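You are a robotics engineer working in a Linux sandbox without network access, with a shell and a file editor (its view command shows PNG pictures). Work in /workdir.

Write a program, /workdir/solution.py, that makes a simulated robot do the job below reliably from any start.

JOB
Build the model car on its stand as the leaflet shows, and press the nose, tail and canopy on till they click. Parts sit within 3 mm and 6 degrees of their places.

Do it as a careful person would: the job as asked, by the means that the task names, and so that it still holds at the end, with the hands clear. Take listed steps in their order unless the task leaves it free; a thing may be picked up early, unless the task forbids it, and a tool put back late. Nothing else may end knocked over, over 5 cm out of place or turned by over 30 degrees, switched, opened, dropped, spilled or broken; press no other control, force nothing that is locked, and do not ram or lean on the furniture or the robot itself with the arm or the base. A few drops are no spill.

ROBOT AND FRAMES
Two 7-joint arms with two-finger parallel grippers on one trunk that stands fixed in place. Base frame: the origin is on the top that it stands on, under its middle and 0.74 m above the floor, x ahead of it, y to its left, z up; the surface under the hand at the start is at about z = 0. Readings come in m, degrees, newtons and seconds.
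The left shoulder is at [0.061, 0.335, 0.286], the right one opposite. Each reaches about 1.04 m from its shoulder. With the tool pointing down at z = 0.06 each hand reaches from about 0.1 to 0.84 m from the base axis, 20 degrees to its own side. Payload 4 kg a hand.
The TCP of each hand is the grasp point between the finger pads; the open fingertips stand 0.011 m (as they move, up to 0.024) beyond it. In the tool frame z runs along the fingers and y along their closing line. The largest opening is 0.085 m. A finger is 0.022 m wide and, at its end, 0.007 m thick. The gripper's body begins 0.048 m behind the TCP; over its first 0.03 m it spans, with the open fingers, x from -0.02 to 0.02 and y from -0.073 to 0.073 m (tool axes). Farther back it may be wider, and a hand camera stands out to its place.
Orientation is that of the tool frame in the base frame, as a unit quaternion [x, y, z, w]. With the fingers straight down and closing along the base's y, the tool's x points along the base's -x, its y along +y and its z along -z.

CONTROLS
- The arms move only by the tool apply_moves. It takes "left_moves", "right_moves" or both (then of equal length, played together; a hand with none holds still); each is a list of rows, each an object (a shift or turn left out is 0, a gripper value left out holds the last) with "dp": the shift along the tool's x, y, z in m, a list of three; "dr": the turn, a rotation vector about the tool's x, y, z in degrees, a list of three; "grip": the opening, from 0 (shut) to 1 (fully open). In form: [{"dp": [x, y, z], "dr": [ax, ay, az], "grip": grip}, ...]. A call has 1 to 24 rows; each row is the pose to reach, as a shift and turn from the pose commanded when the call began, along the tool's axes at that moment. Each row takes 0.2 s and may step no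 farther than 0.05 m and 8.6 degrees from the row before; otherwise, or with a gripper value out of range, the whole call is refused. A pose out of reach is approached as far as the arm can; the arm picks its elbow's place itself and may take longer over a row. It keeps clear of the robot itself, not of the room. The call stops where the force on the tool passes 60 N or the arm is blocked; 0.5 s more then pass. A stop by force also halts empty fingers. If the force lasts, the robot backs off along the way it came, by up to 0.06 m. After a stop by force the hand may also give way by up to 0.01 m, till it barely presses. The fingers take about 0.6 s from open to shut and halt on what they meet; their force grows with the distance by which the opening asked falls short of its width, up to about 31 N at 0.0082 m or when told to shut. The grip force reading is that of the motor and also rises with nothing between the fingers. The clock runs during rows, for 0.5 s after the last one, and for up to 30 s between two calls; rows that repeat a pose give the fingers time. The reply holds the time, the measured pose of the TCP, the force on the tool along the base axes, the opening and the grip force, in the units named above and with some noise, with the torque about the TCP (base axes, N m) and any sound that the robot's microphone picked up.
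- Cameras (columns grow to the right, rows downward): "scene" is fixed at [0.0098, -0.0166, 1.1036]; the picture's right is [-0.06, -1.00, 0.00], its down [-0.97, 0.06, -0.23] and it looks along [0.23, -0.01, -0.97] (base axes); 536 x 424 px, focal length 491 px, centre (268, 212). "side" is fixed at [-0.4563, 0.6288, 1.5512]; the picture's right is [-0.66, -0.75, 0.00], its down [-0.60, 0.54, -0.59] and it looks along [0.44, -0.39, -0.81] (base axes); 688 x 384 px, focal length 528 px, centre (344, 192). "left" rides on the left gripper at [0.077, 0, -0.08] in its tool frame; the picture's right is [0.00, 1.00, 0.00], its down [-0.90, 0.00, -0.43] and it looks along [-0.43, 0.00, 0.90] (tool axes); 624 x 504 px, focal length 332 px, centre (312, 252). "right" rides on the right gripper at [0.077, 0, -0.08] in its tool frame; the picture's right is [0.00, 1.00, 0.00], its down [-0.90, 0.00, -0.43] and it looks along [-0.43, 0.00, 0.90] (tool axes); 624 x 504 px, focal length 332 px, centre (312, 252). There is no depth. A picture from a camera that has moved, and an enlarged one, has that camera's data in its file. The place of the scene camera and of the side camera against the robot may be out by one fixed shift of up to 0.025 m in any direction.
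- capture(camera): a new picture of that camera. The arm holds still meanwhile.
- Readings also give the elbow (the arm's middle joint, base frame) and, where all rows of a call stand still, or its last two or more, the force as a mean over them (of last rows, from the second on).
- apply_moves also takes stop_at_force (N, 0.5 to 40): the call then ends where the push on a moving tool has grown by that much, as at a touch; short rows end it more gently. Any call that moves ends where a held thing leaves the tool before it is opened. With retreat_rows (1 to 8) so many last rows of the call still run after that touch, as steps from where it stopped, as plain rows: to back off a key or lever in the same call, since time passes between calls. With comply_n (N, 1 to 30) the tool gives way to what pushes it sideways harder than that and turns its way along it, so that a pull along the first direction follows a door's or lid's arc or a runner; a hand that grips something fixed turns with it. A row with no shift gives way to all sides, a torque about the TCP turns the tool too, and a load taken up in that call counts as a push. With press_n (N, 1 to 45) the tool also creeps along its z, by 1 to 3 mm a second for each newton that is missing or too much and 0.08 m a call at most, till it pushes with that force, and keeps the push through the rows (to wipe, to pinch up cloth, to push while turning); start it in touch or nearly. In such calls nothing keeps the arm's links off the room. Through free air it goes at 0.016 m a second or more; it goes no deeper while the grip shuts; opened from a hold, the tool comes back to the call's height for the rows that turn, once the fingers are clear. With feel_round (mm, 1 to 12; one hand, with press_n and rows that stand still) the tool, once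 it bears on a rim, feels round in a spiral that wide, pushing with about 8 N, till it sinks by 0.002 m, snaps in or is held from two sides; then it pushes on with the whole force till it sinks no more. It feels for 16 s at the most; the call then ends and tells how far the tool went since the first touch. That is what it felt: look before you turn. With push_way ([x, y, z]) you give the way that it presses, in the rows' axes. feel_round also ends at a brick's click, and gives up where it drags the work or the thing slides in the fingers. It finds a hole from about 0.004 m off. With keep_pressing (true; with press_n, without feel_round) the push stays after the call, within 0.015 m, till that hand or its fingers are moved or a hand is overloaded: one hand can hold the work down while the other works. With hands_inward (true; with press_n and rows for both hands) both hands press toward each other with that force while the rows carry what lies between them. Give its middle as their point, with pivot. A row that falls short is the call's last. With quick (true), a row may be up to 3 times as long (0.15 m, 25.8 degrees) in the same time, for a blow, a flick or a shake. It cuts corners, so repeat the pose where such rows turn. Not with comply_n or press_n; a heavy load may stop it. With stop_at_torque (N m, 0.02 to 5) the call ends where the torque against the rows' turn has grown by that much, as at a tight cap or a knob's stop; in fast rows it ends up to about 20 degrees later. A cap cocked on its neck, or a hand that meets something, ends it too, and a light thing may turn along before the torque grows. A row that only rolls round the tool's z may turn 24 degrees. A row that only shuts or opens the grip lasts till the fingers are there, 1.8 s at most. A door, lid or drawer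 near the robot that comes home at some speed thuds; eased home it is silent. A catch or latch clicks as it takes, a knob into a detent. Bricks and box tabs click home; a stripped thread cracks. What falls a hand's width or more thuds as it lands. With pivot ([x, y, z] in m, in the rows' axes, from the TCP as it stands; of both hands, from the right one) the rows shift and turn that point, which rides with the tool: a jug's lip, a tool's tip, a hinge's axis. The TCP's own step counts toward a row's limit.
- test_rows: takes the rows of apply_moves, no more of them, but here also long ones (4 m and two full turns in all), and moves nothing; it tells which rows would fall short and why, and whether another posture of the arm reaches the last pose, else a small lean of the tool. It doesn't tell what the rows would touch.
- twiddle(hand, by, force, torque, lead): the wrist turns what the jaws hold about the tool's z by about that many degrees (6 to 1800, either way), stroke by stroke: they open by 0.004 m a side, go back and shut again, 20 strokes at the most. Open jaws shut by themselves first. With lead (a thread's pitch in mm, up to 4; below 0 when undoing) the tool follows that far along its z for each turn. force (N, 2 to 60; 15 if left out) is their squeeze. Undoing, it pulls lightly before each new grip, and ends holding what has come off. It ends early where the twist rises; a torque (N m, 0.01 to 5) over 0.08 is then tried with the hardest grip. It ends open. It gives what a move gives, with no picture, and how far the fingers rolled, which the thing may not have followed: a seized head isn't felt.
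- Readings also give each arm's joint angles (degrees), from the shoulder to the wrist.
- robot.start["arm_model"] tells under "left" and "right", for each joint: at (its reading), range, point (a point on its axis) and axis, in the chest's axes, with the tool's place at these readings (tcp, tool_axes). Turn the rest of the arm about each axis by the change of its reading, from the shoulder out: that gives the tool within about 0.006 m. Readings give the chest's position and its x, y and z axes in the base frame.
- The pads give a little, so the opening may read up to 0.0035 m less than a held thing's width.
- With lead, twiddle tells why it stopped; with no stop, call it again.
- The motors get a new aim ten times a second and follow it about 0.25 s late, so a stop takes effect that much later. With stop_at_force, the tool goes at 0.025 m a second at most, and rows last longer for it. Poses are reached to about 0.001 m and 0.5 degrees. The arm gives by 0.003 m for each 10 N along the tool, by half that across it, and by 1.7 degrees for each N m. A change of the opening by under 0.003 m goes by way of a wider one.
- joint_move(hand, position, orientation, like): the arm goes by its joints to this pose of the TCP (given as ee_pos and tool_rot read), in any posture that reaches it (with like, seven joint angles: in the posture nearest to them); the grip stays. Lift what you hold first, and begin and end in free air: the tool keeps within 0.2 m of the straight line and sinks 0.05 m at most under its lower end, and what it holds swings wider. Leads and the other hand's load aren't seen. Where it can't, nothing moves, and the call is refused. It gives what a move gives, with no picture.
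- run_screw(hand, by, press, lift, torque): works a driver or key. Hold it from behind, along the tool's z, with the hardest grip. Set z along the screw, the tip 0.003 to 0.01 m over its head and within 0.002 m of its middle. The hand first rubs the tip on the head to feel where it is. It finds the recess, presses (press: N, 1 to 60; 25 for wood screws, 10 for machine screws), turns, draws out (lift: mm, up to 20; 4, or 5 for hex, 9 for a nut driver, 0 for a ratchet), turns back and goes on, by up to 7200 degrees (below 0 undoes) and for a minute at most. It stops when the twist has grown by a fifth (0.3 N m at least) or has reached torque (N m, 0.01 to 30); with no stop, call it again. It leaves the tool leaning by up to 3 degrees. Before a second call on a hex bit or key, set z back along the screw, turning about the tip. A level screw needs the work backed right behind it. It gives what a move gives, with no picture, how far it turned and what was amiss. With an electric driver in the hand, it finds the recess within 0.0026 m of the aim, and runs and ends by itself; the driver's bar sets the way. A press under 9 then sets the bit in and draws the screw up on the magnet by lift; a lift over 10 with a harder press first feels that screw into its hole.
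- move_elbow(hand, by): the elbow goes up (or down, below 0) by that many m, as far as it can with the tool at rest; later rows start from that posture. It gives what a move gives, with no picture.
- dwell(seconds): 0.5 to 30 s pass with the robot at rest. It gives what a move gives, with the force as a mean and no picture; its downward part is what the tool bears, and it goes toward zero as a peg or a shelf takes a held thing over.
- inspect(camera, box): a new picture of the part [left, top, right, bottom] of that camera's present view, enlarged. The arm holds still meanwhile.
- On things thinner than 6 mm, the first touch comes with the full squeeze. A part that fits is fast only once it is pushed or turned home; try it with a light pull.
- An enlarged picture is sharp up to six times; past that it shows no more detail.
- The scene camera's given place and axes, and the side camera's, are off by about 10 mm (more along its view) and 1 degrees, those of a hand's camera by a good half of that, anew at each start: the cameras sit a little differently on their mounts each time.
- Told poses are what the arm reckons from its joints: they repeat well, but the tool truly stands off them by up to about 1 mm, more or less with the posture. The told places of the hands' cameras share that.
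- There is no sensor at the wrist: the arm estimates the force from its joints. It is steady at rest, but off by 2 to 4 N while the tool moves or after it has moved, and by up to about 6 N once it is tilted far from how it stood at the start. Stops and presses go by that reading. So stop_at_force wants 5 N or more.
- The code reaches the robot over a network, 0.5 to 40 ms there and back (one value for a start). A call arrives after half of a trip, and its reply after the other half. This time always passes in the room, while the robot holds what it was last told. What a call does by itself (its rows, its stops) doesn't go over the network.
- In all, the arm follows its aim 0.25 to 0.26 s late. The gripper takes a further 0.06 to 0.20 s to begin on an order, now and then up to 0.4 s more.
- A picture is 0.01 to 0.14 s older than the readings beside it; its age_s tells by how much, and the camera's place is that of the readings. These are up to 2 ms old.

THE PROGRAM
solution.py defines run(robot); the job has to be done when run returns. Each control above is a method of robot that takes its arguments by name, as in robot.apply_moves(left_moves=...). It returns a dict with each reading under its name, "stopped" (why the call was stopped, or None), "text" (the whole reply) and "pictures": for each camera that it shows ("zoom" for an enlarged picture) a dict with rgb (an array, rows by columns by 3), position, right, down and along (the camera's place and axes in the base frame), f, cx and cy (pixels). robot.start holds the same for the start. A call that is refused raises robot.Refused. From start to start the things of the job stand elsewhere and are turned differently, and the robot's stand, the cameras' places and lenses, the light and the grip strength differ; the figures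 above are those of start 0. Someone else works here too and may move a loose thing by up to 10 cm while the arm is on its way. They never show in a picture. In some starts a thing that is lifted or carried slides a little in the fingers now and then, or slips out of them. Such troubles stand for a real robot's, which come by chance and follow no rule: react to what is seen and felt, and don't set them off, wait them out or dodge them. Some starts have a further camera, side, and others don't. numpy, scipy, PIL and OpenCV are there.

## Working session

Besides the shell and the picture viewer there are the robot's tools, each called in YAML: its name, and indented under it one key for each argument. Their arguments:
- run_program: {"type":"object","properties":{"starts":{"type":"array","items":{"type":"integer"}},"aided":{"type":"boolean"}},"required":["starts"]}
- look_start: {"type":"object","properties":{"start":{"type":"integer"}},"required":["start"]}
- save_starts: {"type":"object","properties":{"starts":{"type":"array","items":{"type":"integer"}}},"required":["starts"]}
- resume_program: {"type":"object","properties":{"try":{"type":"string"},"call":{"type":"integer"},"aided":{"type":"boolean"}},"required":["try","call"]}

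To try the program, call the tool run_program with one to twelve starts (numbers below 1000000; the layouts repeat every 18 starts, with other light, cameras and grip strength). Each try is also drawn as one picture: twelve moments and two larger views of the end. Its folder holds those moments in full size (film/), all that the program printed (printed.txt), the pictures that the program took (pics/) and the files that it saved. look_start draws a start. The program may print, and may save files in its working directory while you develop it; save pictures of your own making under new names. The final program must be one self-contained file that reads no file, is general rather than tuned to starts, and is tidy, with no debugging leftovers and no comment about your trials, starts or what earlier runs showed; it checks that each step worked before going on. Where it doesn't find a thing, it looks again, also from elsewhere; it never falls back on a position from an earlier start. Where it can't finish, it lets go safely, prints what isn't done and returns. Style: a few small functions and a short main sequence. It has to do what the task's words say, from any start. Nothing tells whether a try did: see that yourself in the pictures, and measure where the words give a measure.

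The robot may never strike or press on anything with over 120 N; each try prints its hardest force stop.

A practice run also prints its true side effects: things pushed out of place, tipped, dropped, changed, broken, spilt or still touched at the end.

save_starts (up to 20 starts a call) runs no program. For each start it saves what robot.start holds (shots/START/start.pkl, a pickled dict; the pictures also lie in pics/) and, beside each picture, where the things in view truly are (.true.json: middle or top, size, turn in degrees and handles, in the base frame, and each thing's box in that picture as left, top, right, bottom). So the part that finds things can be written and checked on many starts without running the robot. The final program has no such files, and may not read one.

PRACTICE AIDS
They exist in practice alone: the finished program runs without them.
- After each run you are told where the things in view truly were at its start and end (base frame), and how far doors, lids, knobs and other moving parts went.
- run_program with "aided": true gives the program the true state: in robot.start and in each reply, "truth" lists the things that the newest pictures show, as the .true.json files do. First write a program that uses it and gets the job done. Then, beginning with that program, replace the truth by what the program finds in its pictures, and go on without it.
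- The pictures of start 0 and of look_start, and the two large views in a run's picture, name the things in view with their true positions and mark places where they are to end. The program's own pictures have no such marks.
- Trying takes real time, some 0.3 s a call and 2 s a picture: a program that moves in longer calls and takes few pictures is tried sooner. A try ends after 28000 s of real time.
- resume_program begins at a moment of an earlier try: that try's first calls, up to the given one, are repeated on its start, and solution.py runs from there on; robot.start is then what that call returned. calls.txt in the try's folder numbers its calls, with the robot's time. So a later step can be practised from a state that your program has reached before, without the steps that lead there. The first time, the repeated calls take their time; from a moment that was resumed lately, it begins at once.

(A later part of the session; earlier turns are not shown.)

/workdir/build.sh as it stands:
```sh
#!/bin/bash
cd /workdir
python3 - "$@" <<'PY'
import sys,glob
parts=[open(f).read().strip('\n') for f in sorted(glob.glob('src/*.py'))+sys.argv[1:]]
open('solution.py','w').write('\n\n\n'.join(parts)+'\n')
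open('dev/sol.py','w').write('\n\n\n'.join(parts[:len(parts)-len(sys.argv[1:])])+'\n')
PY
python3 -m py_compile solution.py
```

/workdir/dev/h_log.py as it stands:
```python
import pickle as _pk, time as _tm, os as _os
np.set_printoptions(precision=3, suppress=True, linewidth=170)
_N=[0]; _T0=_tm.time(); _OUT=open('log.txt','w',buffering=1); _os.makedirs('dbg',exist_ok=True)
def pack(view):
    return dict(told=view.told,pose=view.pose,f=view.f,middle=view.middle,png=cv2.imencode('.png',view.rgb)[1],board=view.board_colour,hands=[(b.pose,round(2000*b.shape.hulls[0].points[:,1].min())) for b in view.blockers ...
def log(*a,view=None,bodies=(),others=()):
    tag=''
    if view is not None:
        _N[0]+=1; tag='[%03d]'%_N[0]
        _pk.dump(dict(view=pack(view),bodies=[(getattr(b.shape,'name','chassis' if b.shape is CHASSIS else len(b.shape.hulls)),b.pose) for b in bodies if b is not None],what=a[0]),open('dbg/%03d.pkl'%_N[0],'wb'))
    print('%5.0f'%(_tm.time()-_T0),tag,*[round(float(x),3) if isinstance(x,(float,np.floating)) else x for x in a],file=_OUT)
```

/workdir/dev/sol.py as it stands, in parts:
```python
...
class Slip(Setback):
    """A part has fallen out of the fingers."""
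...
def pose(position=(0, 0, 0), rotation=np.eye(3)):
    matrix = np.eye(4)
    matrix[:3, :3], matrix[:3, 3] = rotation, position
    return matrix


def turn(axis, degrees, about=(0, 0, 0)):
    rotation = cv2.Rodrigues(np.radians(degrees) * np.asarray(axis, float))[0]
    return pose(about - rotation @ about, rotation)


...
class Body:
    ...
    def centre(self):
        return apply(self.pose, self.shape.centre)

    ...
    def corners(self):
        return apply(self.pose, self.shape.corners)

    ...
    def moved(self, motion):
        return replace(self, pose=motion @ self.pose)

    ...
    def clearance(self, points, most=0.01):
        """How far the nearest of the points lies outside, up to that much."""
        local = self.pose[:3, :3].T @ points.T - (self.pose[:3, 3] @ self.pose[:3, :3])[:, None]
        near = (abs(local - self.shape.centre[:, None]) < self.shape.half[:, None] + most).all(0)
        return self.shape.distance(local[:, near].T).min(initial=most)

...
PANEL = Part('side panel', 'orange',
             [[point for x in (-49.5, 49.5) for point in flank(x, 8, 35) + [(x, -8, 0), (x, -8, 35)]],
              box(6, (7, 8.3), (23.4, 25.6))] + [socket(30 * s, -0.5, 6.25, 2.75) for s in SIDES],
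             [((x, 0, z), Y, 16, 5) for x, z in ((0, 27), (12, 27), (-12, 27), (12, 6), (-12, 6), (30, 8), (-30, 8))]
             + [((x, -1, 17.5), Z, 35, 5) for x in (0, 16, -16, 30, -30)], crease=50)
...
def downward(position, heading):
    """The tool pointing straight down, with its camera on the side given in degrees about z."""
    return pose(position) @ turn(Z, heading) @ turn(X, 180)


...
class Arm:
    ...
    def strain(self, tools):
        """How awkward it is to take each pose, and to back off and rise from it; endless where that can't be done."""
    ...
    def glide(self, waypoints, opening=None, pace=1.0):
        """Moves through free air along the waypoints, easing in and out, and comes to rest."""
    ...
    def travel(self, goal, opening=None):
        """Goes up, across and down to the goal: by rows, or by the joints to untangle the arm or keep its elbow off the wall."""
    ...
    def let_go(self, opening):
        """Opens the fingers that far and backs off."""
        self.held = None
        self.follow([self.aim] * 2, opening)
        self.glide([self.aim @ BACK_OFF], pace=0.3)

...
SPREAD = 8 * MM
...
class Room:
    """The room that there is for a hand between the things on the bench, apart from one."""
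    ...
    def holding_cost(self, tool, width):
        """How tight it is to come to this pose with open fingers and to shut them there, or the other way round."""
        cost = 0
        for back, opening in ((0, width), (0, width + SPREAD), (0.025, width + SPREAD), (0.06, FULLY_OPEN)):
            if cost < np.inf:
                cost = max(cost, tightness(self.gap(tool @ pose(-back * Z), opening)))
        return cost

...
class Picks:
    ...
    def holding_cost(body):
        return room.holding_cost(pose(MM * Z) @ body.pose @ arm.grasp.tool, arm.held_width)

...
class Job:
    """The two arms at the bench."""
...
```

```bash
cd /workdir && cat > dev/h_gutter.py <<'E'
_START = int(_os.getcwd().rsplit('start', 1)[1]); _RNG = np.random.default_rng(_START + 1000 * int(_os.getcwd().rsplit('/', 1)[1][:3])); _LEFT = [0]
_carry = Job.carry_out
def carry(self, step):
    _LEFT[0] = int(step.part is PANEL or (self.bench.done+_START)%2==0)
    _carry(self, step)
Job.carry_out = carry
_mount = Job.mount
def mount(self, arm, step):
    if _LEFT[0]:
        _LEFT[0]=0; room=Room(self.bench); B=self.bench
        for _ in range(3000):
            tool=turn(Y,-_RNG.uniform(10,35))@downward((0,0,0),_RNG.uniform(0,360))
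            b=arm.held.moved(tool); tool=pose(B.board[:3,3]+(_RNG.uniform(0.188,0.205),_RNG.uniform(-0.2,0.2),0.02)-(*b.centre[:2],b.corners[:,2].min()))@tool
            b=arm.held.moved(tool)
            over=((b.corners-B.board[:3,3])@(1,0,-.5)).max()-0.208
            if over>0.012: continue
            tool=pose(2*max(over,0)*Z)@tool; b=arm.held.moved(tool)
            if b.clearance(room.points)>0.003 and arm.strain(tool)[0]<15 and room.holding_cost(tool,arm.held_width)<2:
                arm.travel(pose((-0.03,0,0.04))@tool); arm.glide([tool],pace=0.4); arm.let_go(arm.held_width+SPREAD)
                log('DROP', step.part.name, b.centre)
                raise Slip(f'the {step.part.name} slipped out of the fingers')
    return _mount(self, arm, step)
Job.mount = mount
_print=print
def print(*a,**k):
    if not str(a[0]).startswith('Setback'): _print(*a,**k)
ATTEMPTS=9
E
./build.sh dev/h_log.py dev/h_gutter.py
```

```text
(no output)
```

run_program:
  starts: [6,7,14,15]
  aided: true

```text
start 6: the program ran to its end; ended at 987 s after 405 calls; force stops 0; side effects: none; picture: runs/040_start6/film.png
truly, at the start (base frame, m): wheel set middle [0.393, 0.418, 0.024], turned 61.0 degrees; model seat middle [0.393, -0.028, 0.027], turned 81.0 degrees; side panel middle [0.439, 0.139, 0.03], turned 159.0 degrees; wheel set middle [0.179, 0.218, 0.024], turned 55.0 degrees; model seat middle [0.208, -0.123, 0.027], turned 30.0 degrees; side panel middle [0.493, -0.051, 0.03], turned -80.0 degrees; battery block middle [0.313, 0.426, 0.011], turned 90.0 degrees; cabin floor middle [0.146, 0.06, 0.014], turned -140.0 degrees; dashboard middle [0.437, 0.192, 0.022], turned -94.0 degrees; rear wing middle [0.467, -0.201, 0.021], turned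 -106.0 degrees; car nose middle [0.144, -0.217, 0.018], turned -87.0 degrees; car tail middle [0.319, -0.213, 0.033], turned -42.0 degrees; canopy middle [0.396, -0.43, 0.021], turned -8.0 degrees; green t-shirt middle [0.626, 0.379, 0.046], its own corners (two of the hem, then the upper outer ends) [[0.725, 0.337, 0.002], [0.693, 0.355, 0.002], [0.723, 0.419, 0.031], [0.722, 0.405, 0.004]], the middle of its top edge [0.568, 0.401, 0.079], 13% lying open; car leaflet middle [0.62, 0.005, 0.133], turned -90.0 degrees; chassis stand middle [0.305, 0.005, 0.04], turned -90.0 degrees
truly, at the end (base frame, m): wheel set middle [0.305, -0.067, 0.046], turned -90.0 degrees; model seat middle [0.293, 0.019, 0.073], turned -90.0 degrees; side panel middle [0.343, 0.005, 0.058], turned 90.0 degrees; wheel set middle [0.305, 0.078, 0.046], turned 90.0 degrees; model seat middle [0.316, 0.019, 0.073], turned -89.0 degrees; side panel middle [0.513, -0.051, 0.012], turned -90.0 degrees; battery block middle [0.305, 0.006, 0.045], turned 90.0 degrees; cabin floor middle [0.305, 0.005, 0.058], turned -90.0 degrees; dashboard middle [0.305, -0.025, 0.068], turned -90.0 degrees; rear wing middle [0.467, -0.201, 0.021], turned -106.0 degrees; car nose middle [0.144, -0.217, 0.018], turned -87.0 degrees; car tail middle [0.319, -0.213, 0.033], turned -42.0 degrees; canopy middle [0.396, -0.43, 0.021], turned -8.0 degrees; green t-shirt middle [0.626, 0.379, 0.046], its own corners (two of the hem, then the upper outer ends) [[0.725, 0.337, 0.002], [0.693, 0.355, 0.002], [0.723, 0.419, 0.031], [0.722, 0.405, 0.004]], the middle of its top edge [0.568, 0.401, 0.079], 13% lying open; orange t-shirt middle [0.615, -0.352, 0.044], its own corners (two of the hem, then the upper outer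 ends) [[0.521, -0.36, 0.003], [0.626, -0.333, 0.002], [0.534, -0.481, 0.012], [0.546, -0.292, 0.001]], the middle of its top edge [0.725, -0.384, 0.004], 12% lying open
Stopped: the side panel cannot be gripped where it lies. Not mounted: side panel, nose, tail, canopy, rear wing.

start 7: the program ran to its end; ended at 520 s after 273 calls; force stops 0; side effects: none; picture: runs/040_start7/film.png
truly, at the start (base frame, m): wheel set middle [0.48, 0.398, 0.024], turned -12.0 degrees; model seat middle [0.359, 0.219, 0.027], turned 111.0 degrees; side panel middle [0.474, 0.075, 0.03], turned -115.0 degrees; wheel set middle [0.331, 0.305, 0.03], turned -96.0 degrees; model seat middle [0.409, 0.339, 0.027], turned 153.0 degrees; side panel middle [0.434, 0.249, 0.03], turned -109.0 degrees; battery block middle [0.177, 0.061, 0.012], turned -49.0 degrees; cabin floor middle [0.293, 0.438, 0.015], turned 136.0 degrees; dashboard middle [0.134, 0.231, 0.01], turned 172.0 degrees; rear wing middle [0.359, -0.322, 0.021], turned 58.0 degrees; car nose middle [0.375, -0.231, 0.03], turned -104.0 degrees; car tail middle [0.181, -0.09, 0.029], turned -169.0 degrees; canopy middle [0.177, -0.295, 0.024], turned 24.0 degrees; car leaflet middle [0.634, 0.018, 0.133], turned -90.0 degrees; chassis stand middle [0.305, 0.005, 0.04], turned -90.0 degrees; coupe board middle [0.345, 0.005, 0.008], turned -90.0 degrees
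truly, at the end (base frame, m): wheel set middle [0.305, -0.067, 0.046], turned -90.0 degrees; model seat middle [0.517, -0.079, 0.009], turned 30.0 degrees; side panel middle [0.473, 0.076, 0.03], turned -113.0 degrees; wheel set middle [0.305, 0.077, 0.046], turned 90.0 degrees; model seat middle [0.317, 0.018, 0.073], turned -90.0 degrees; side panel middle [0.434, 0.249, 0.03], turned -109.0 degrees; battery block middle [0.305, 0.005, 0.045], turned 90.0 degrees; cabin floor middle [0.305, 0.005, 0.058], turned -90.0 degrees; dashboard middle [0.134, 0.231, 0.01], turned 172.0 degrees; rear wing middle [0.359, -0.322, 0.021], turned 58.0 degrees; car nose middle [0.375, -0.231, 0.03], turned -104.0 degrees; car tail middle [0.181, -0.09, 0.029], turned -169.0 degrees; canopy middle [0.177, -0.295, 0.024], turned 24.0 degrees; green t-shirt middle [0.626, 0.379, 0.046], its own corners (two of the hem, then the upper outer ends) [[0.725, 0.337, 0.002], [0.693, 0.355, 0.002], [0.723, 0.419, 0.031], [0.722, 0.405, 0.004]], the middle of its top edge [0.568, 0.401, 0.079], 13% lying open; orange t-shirt middle [0.615, -0.352, 0.044], its own corners (two of the hem, then the upper outer ends) [[0.521, -0.36, 0.003], [0.626, -0.333, 0.002], [0.534, -0.481, 0.012], [0.546, -0.292, 0.001]], the middle of its top edge [0.725, -0.384, 0.004], 12% lying open
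Stopped: the seat cannot be gripped where it lies. Not mounted: seat, dashboard, side panel, side panel, nose, tail, canopy, rear wing.

start 14: the program ran to its end; ended at 1155 s after 473 calls; force stops 0; side effects: none; picture: runs/040_start14/film.png
truly, at the start (base frame, m): wheel set middle [0.39, 0.375, 0.024], turned -6.0 degrees; model seat middle [0.465, 0.208, 0.027], turned 16.0 degrees; side panel middle [0.458, 0.051, 0.03], turned 8.0 degrees; wheel set middle [0.151, 0.325, 0.018], turned 155.0 degrees; model seat middle [0.285, 0.295, 0.027], turned 62.0 degrees; side panel middle [0.436, -0.027, 0.03], turned -12.0 degrees; battery block middle [0.456, 0.403, 0.017], turned -9.0 degrees; cabin floor middle [0.289, 0.416, 0.017], turned 55.0 degrees; dashboard middle [0.237, 0.187, 0.022], turned -177.0 degrees; rear wing middle [0.401, -0.347, 0.021], turned -166.0 degrees; car nose middle [0.145, -0.021, 0.018], turned 49.0 degrees; car tail middle [0.437, -0.107, 0.033], turned -98.0 degrees; canopy middle [0.293, -0.297, 0.027], turned -19.0 degrees; chassis stand middle [0.305, 0.005, 0.04], turned -90.0 degrees; coupe board middle [0.345, 0.005, 0.008], turned -90.0 degrees; green t-shirt middle [0.626, 0.379, 0.046], its own corners (two of the hem, then the upper outer ends) [[0.725, 0.337, 0.002], [0.693, 0.355, 0.002], [0.723, 0.419, 0.031], [0.722, 0.405, 0.004]], the middle of its top edge [0.568, 0.401, 0.079], 13% lying open
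truly, at the end (base frame, m): wheel set middle [0.305, -0.067, 0.046], turned -90.0 degrees; model seat middle [0.514, 0.0, 0.02], turned 148.0 degrees; side panel middle [0.458, 0.05, 0.03], turned 5.0 degrees; wheel set middle [0.305, 0.078, 0.046], turned 90.0 degrees; model seat middle [0.317, 0.019, 0.073], turned -90.0 degrees; side panel middle [0.436, -0.027, 0.03], turned -13.0 degrees; battery block middle [0.305, 0.006, 0.045], turned -90.0 degrees; cabin floor middle [0.305, 0.006, 0.058], turned -90.0 degrees; dashboard middle [0.237, 0.187, 0.022], turned -177.0 degrees; rear wing middle [0.401, -0.347, 0.021], turned -166.0 degrees; car nose middle [0.145, -0.021, 0.018], turned 49.0 degrees; car tail middle [0.437, -0.107, 0.033], turned -98.0 degrees; canopy middle [0.293, -0.297, 0.027], turned -19.0 degrees; green t-shirt middle [0.626, 0.379, 0.046], its own corners (two of the hem, then the upper outer ends) [[0.725, 0.337, 0.002], [0.693, 0.355, 0.002], [0.723, 0.419, 0.031], [0.722, 0.405, 0.004]], the middle of its top edge [0.568, 0.4, 0.079], 13% lying open; orange t-shirt middle [0.615, -0.352, 0.043], its own corners (two of the hem, then the upper outer ends) [[0.521, -0.36, 0.003], [0.626, -0.333, 0.002], [0.535, -0.481, 0.012], [0.546, -0.292, 0.001]], the middle of its top edge [0.725, -0.384, 0.004], 12% lying open
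Stopped: the seat cannot be gripped where it lies. Not mounted: seat, dashboard, side panel, side panel, nose, tail, canopy, rear wing.

start 15: the program ran to its end; ended at 1174 s after 485 calls; force stops 0; side effects: none; picture: runs/040_start15/film.png
truly, at the start (base frame, m): wheel set middle [0.398, 0.422, 0.024], turned -168.0 degrees; model seat middle [0.208, -0.143, 0.027], turned -140.0 degrees; side panel middle [0.449, 0.191, 0.03], turned 110.0 degrees; wheel set middle [0.135, 0.253, 0.018], turned 94.0 degrees; model seat middle [0.388, 0.167, 0.027], turned -90.0 degrees; side panel middle [0.476, -0.029, 0.03], turned -117.0 degrees; battery block middle [0.198, 0.188, 0.017], turned 88.0 degrees; cabin floor middle [0.32, 0.325, 0.02], turned -90.0 degrees; dashboard middle [0.252, 0.375, 0.022], turned 15.0 degrees; rear wing middle [0.491, -0.389, 0.016], turned 180.0 degrees; car nose middle [0.162, -0.034, 0.024], turned -129.0 degrees; car tail middle [0.457, -0.263, 0.033], turned 48.0 degrees; canopy middle [0.263, -0.253, 0.027], turned 88.0 degrees; car leaflet middle [0.627, 0.019, 0.133], turned -90.0 degrees; chassis stand middle [0.305, 0.005, 0.04], turned -90.0 degrees; coupe board middle [0.345, 0.005, 0.008], turned -90.0 degrees
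truly, at the end (base frame, m): wheel set middle [0.305, -0.066, 0.046], turned 90.0 degrees; model seat middle [0.208, -0.143, 0.027], turned -140.0 degrees; side panel middle [0.449, 0.191, 0.03], turned 110.0 degrees; wheel set middle [0.305, 0.078, 0.046], turned -90.0 degrees; model seat middle [0.388, 0.167, 0.027], turned -90.0 degrees; side panel middle [0.476, -0.029, 0.03], turned -117.0 degrees; battery block middle [0.305, 0.006, 0.045], turned 90.0 degrees; cabin floor middle [0.376, 0.039, 0.047], turned 21.0 degrees; dashboard middle [0.252, 0.375, 0.022], turned 15.0 degrees; rear wing middle [0.491, -0.389, 0.016], turned 180.0 degrees; car nose middle [0.162, -0.034, 0.024], turned -129.0 degrees; car tail middle [0.457, -0.263, 0.033], turned 48.0 degrees; canopy middle [0.263, -0.253, 0.027], turned 88.0 degrees; green t-shirt middle [0.626, 0.379, 0.046], its own corners (two of the hem, then the upper outer ends) [[0.725, 0.337, 0.002], [0.693, 0.355, 0.002], [0.723, 0.419, 0.031], [0.722, 0.405, 0.004]], the middle of its top edge [0.568, 0.401, 0.079], 13% lying open; orange t-shirt middle [0.615, -0.352, 0.044], its own corners (two of the hem, then the upper outer ends) [[0.521, -0.36, 0.003], [0.626, -0.333, 0.002], [0.534, -0.481, 0.012], [0.546, -0.292, 0.001]], the middle of its top edge [0.725, -0.384, 0.004], 12% lying open
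Stopped: the cabin floor does not sit in its place. Not mounted: cabin floor, seat, seat, dashboard, side panel, side panel, nose, tail, canopy, rear wing.
```

```bash
cd /workdir && ls && cat final.sh && wc -l src/*
```

```text
__pycache__
build.sh
dev
final.sh
pics
runs
shots
solution.py
src
src_013
src_014
src_015
src_016
src_018
src_019
src_021
src_027
src_028
src_030
src_036
src_old
start0
v
#!/bin/bash
# builds the clean solution.py (no log lines)
cd /workdir; ./build.sh
grep -vE '^\s*(if .*: )?log\(' dev/sol.py > solution.py
python3 -m py_compile solution.py; grep -nE '(^|[^.a-z_])log\(' solution.py; wc -l solution.py
python3 - <<'PY'
import ast,collections
src=open('/workdir/solution.py').read(); t=ast.parse(src)
used=collections.Counter([n.id for n in ast.walk(t) if isinstance(n,ast.Name) and isinstance(n.ctx,ast.Load)]+[n.attr for n in ast.walk(t) if isinstance(n,ast.Attribute) and isinstance(n.ctx,ast.Load)])
for n in ast.walk(t):
    if isinstance(n,(ast.FunctionDef,ast.ClassDef)) and not used[n.name] and n.name not in('run','__init__'): print('unused def',n.name)
    if isinstance(n,ast.alias) and not used[n.asname or n.name]: print('unused import',n.name)
    if isinstance(n,ast.Attribute) and isinstance(n.ctx,ast.Store) and not used[n.attr]: print('unused attr',n.attr)
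    if isinstance(n,ast.FunctionDef):
        ld={m.id for m in ast.walk(n) if isinstance(m,ast.Name) and isinstance(m.ctx,ast.Load)}
        st={m.id for m in ast.walk(n) if isinstance(m,ast.Name) and isinstance(m.ctx,ast.Store)}|{a.arg for a in n.args.args}
        for x in st-ld-{'_','self'}: print('unused local',n.name,x)
        if '_' in ld: print('reads _',n.name)
for n in t.body:
    if isinstance(n,ast.Assign):
        for m in ast.walk(n):
            if isinstance(m,ast.Name) and isinstance(m.ctx,ast.Store) and not used[m.id]: print('unused global',m.id)
print('longest line',max(map(len,src.splitlines())))
PY
  199 src/1_geometry.py
  226 src/2_models.py
  194 src/3_vision.py
  189 src/4_search.py
  257 src/5_arm.py
  187 src/6_look.py
  204 src/7_plan.py
  273 src/8_job.py
 1729 total
```

```bash
cd /workdir && diff -r src_036 src
```

```text
diff -r src_036/4_search.py src/4_search.py
49a50,53
>     def mounted(self, colour):
>         """The pieces of the mounted parts that have this colour."""
>         return [Body(step.part.coloured, self.car @ step.place) for step in LEAFLET[:self.done] if step.part.colour == colour]
> 
59,60c63,68
<     def in_place(self, body, step, distance=5 * MM, degrees=20):
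<         """Whether the body is that near to the step's place, as seen from above."""
---
>     def forget_near(self, point):
>         """Forgets the loose parts round a point, where they may have been knocked."""
>         self.loose = [body for body in self.loose if norm((body.centre - point)[:2]) > 0.12]
> 
>     def in_place(self, body, step, distance=5 * MM, degrees=20, score=0):
>         """Whether the body was seen that clearly, and is that near to the step's place as seen from above."""
62c70
<         return (body and body.shape is step.part and norm((body.centre - wanted.centre)[:2]) < distance
---
>         return (body and body.shape is step.part and body.score > score and norm((body.centre - wanted.centre)[:2]) < distance
73a82,84
>     def depth_in_car(self, body):
>         return -self.built.clearance(body.cloud[::3], most=0)
> 
105a117,129
> def laid_flat(view, bench, body):
>     """The body turned onto its nearest side, and moved along the line of sight till it lies on the ground or the car."""
>     up = max(body.shape.rests, key=lambda rest: body.pose[2, :3] @ rest) @ body.pose[:3, :3].T
>     body = body.moved(turn(unit(np.cross(up, Z)), np.degrees(np.arccos(min(up[2], 1))), body.centre))
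>     rising = (view.eye - body.centre) / (view.eye - body.centre)[2]
>     for _ in range(2):
>         body = body.moved(pose(-rising * bench.gap(body.cloud)))
>     if bench.depth_in_car(body) > 2.5 * MM:
>         while (depth := bench.depth_in_car(body)) > 0.5 * MM:
>             body = body.moved(pose(rising * depth))
>     return body
> 
> 
111,116c135
<     up = max(body.shape.rests, key=lambda rest: free.pose[2, :3] @ rest) @ free.pose[:3, :3].T
<     flat = free.moved(turn(unit(np.cross(up, Z)), np.degrees(np.arccos(min(up[2], 1))), free.centre))
<     for _ in range(2):
<         sight = flat.centre - view.eye
<         flat = flat.moved(pose(-sight / sight[2] * bench.gap(flat.cloud)))
<     sunk = bench.ground(free.cloud).min() - free.cloud[:, 2].min()
---
>     sunk = max(bench.ground(free.cloud).min() - free.cloud[:, 2].min(), bench.depth_in_car(free) - 5 * MM)
119c138
<     score, body = best([refine(view, flat, bench.loose, slack=ON_THE_FLAT), (free_support - doubt, free)])
---
>     score, body = best([refine(view, laid_flat(view, bench, free), bench.loose, slack=ON_THE_FLAT), (free_support - doubt, free)])
149,150c168,169
< def patches(view, colour, known):
<     """The middles and lengths of the picture's patches of a colour, apart from the known bodies and the robot; nearest first."""
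---
> def patches(view, colour, known, region=True):
>     """The middles and lengths of a region's patches of a colour, apart from the known bodies and the robot; nearest first."""
152c171
<     mask = cv2.blur(np.float32(view.colours[colour] & ~hidden), (9, 9)) > 0.4
---
>     mask = cv2.blur(np.float32(view.colours[colour] & region & ~hidden), (9, 9)) > 0.4
159a179,189
> 
> 
> def likely_spots(view, bench, colour, lost):
>     """Spots, each with a reach, at which to look for parts of a colour. On the car, a dashboard shows only against the floor."""
>     if not lost:
>         found = [(spot, 0.15 * size) for spot, size in patches(view, colour, [*bench.loose, bench.built])]
>     else:
>         found = [(spot, 0.3 * size) for spot, size in patches(view, colour, bench.loose + bench.mounted(colour))]
>     if lost is DASHBOARD:
>         found += [(spot, 0.1 * size) for spot, size in patches(view, colour, bench.loose, view.mask(bench.mounted('beige')))]
>     return [(spot, 0.008 + reach) for spot, reach in found]
diff -r src_036/6_look.py src/6_look.py
89d88
<         alike = [Body(step.part.coloured, bench.car @ step.place) for step in LEAFLET[:bench.done] if step.part.colour == colour]
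91c90
<             spots = [(spot, size) for spot, size in patches(view, colour, bench.loose + (alike if lost else [bench.built]))
---
>             spots = [(spot, reach) for spot, reach in likely_spots(view, bench, colour, lost)
95c94
<             spot, size = spots[0]
---
>             spot, reach = spots[0]
97d95
<             reach = 0.008 + (0.3 if lost else 0.15) * size
189c187
<     return seen is down, seen if score > 0.42 and coloured.sum() > 0.3 * len(coloured) else None
---
>     return seen is down, replace(seen, score=score) if score > 0.42 and coloured.sum() > 0.3 * len(coloured) else None
diff -r src_036/7_plan.py src/7_plan.py
156,158c156,160
<         path = [pose(share * shift) for share in (0, 0.1, 0.25, 0.5, 0.75, 1)]
<         gaps = [min(bench.gap(apply(at, cloud)), body.moved(at).clearance(room.points)) for at in path]
<         if min(gaps) > min(gaps[0], 0) - MM and Picks(bench, arms, [body.moved(path[-1])]).to_shift():
---
>         steps = np.linspace(0, shift, 16)
>         steps[:, 2] = [max(min(bench.gap(cloud), 0) - bench.gap(cloud + step), 0) for step in steps]
>         path, gentle = [pose(step) for step in steps[[0, 1, 4, 8, 11, 15]]], np.diff(steps[:, 2]).max() < 1.5 * MM + norm(shift) / 20
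>         gaps = [body.moved(at).clearance(room.points) for at in path]
>         if gentle and min(gaps) > min(gaps[0], 0) - MM and Picks(bench, arms, [body.moved(path[-1])]).to_shift():
diff -r src_036/8_job.py src/8_job.py
68c68,69
<         if self.lost_at is not None:
---
>         if self.lost_at is not None and bench.missing(part):
>             bench.forget_near(self.lost_at)
94a96
>             self.bench.forget_near(bodies[0].centre)
222c224
<         if down and self.bench.in_place(seen, step, 1.1 * MM, 3) and not step.clicks:
---
>         if down and self.bench.in_place(seen, step, 1.1 * MM, 3, SURE) and not step.clicks:
228c230
<             if -5 * MM < proud < 2 * MM and self.bench.in_place(seen, step, 2.6 * MM, 7) and (self.clicked() or not step.clicks):
---
>             if -5 * MM < proud < 2 * MM and self.bench.in_place(seen, step, 2.6 * MM, 7, SURE) and (self.clicked() or not step.clicks):
231c233
<         self.bench.loose += [seen] if seen and not self.checks_due else []
---
>         self.bench.loose += [Body(step.part, seen.pose)] if seen and not self.checks_due else []
```

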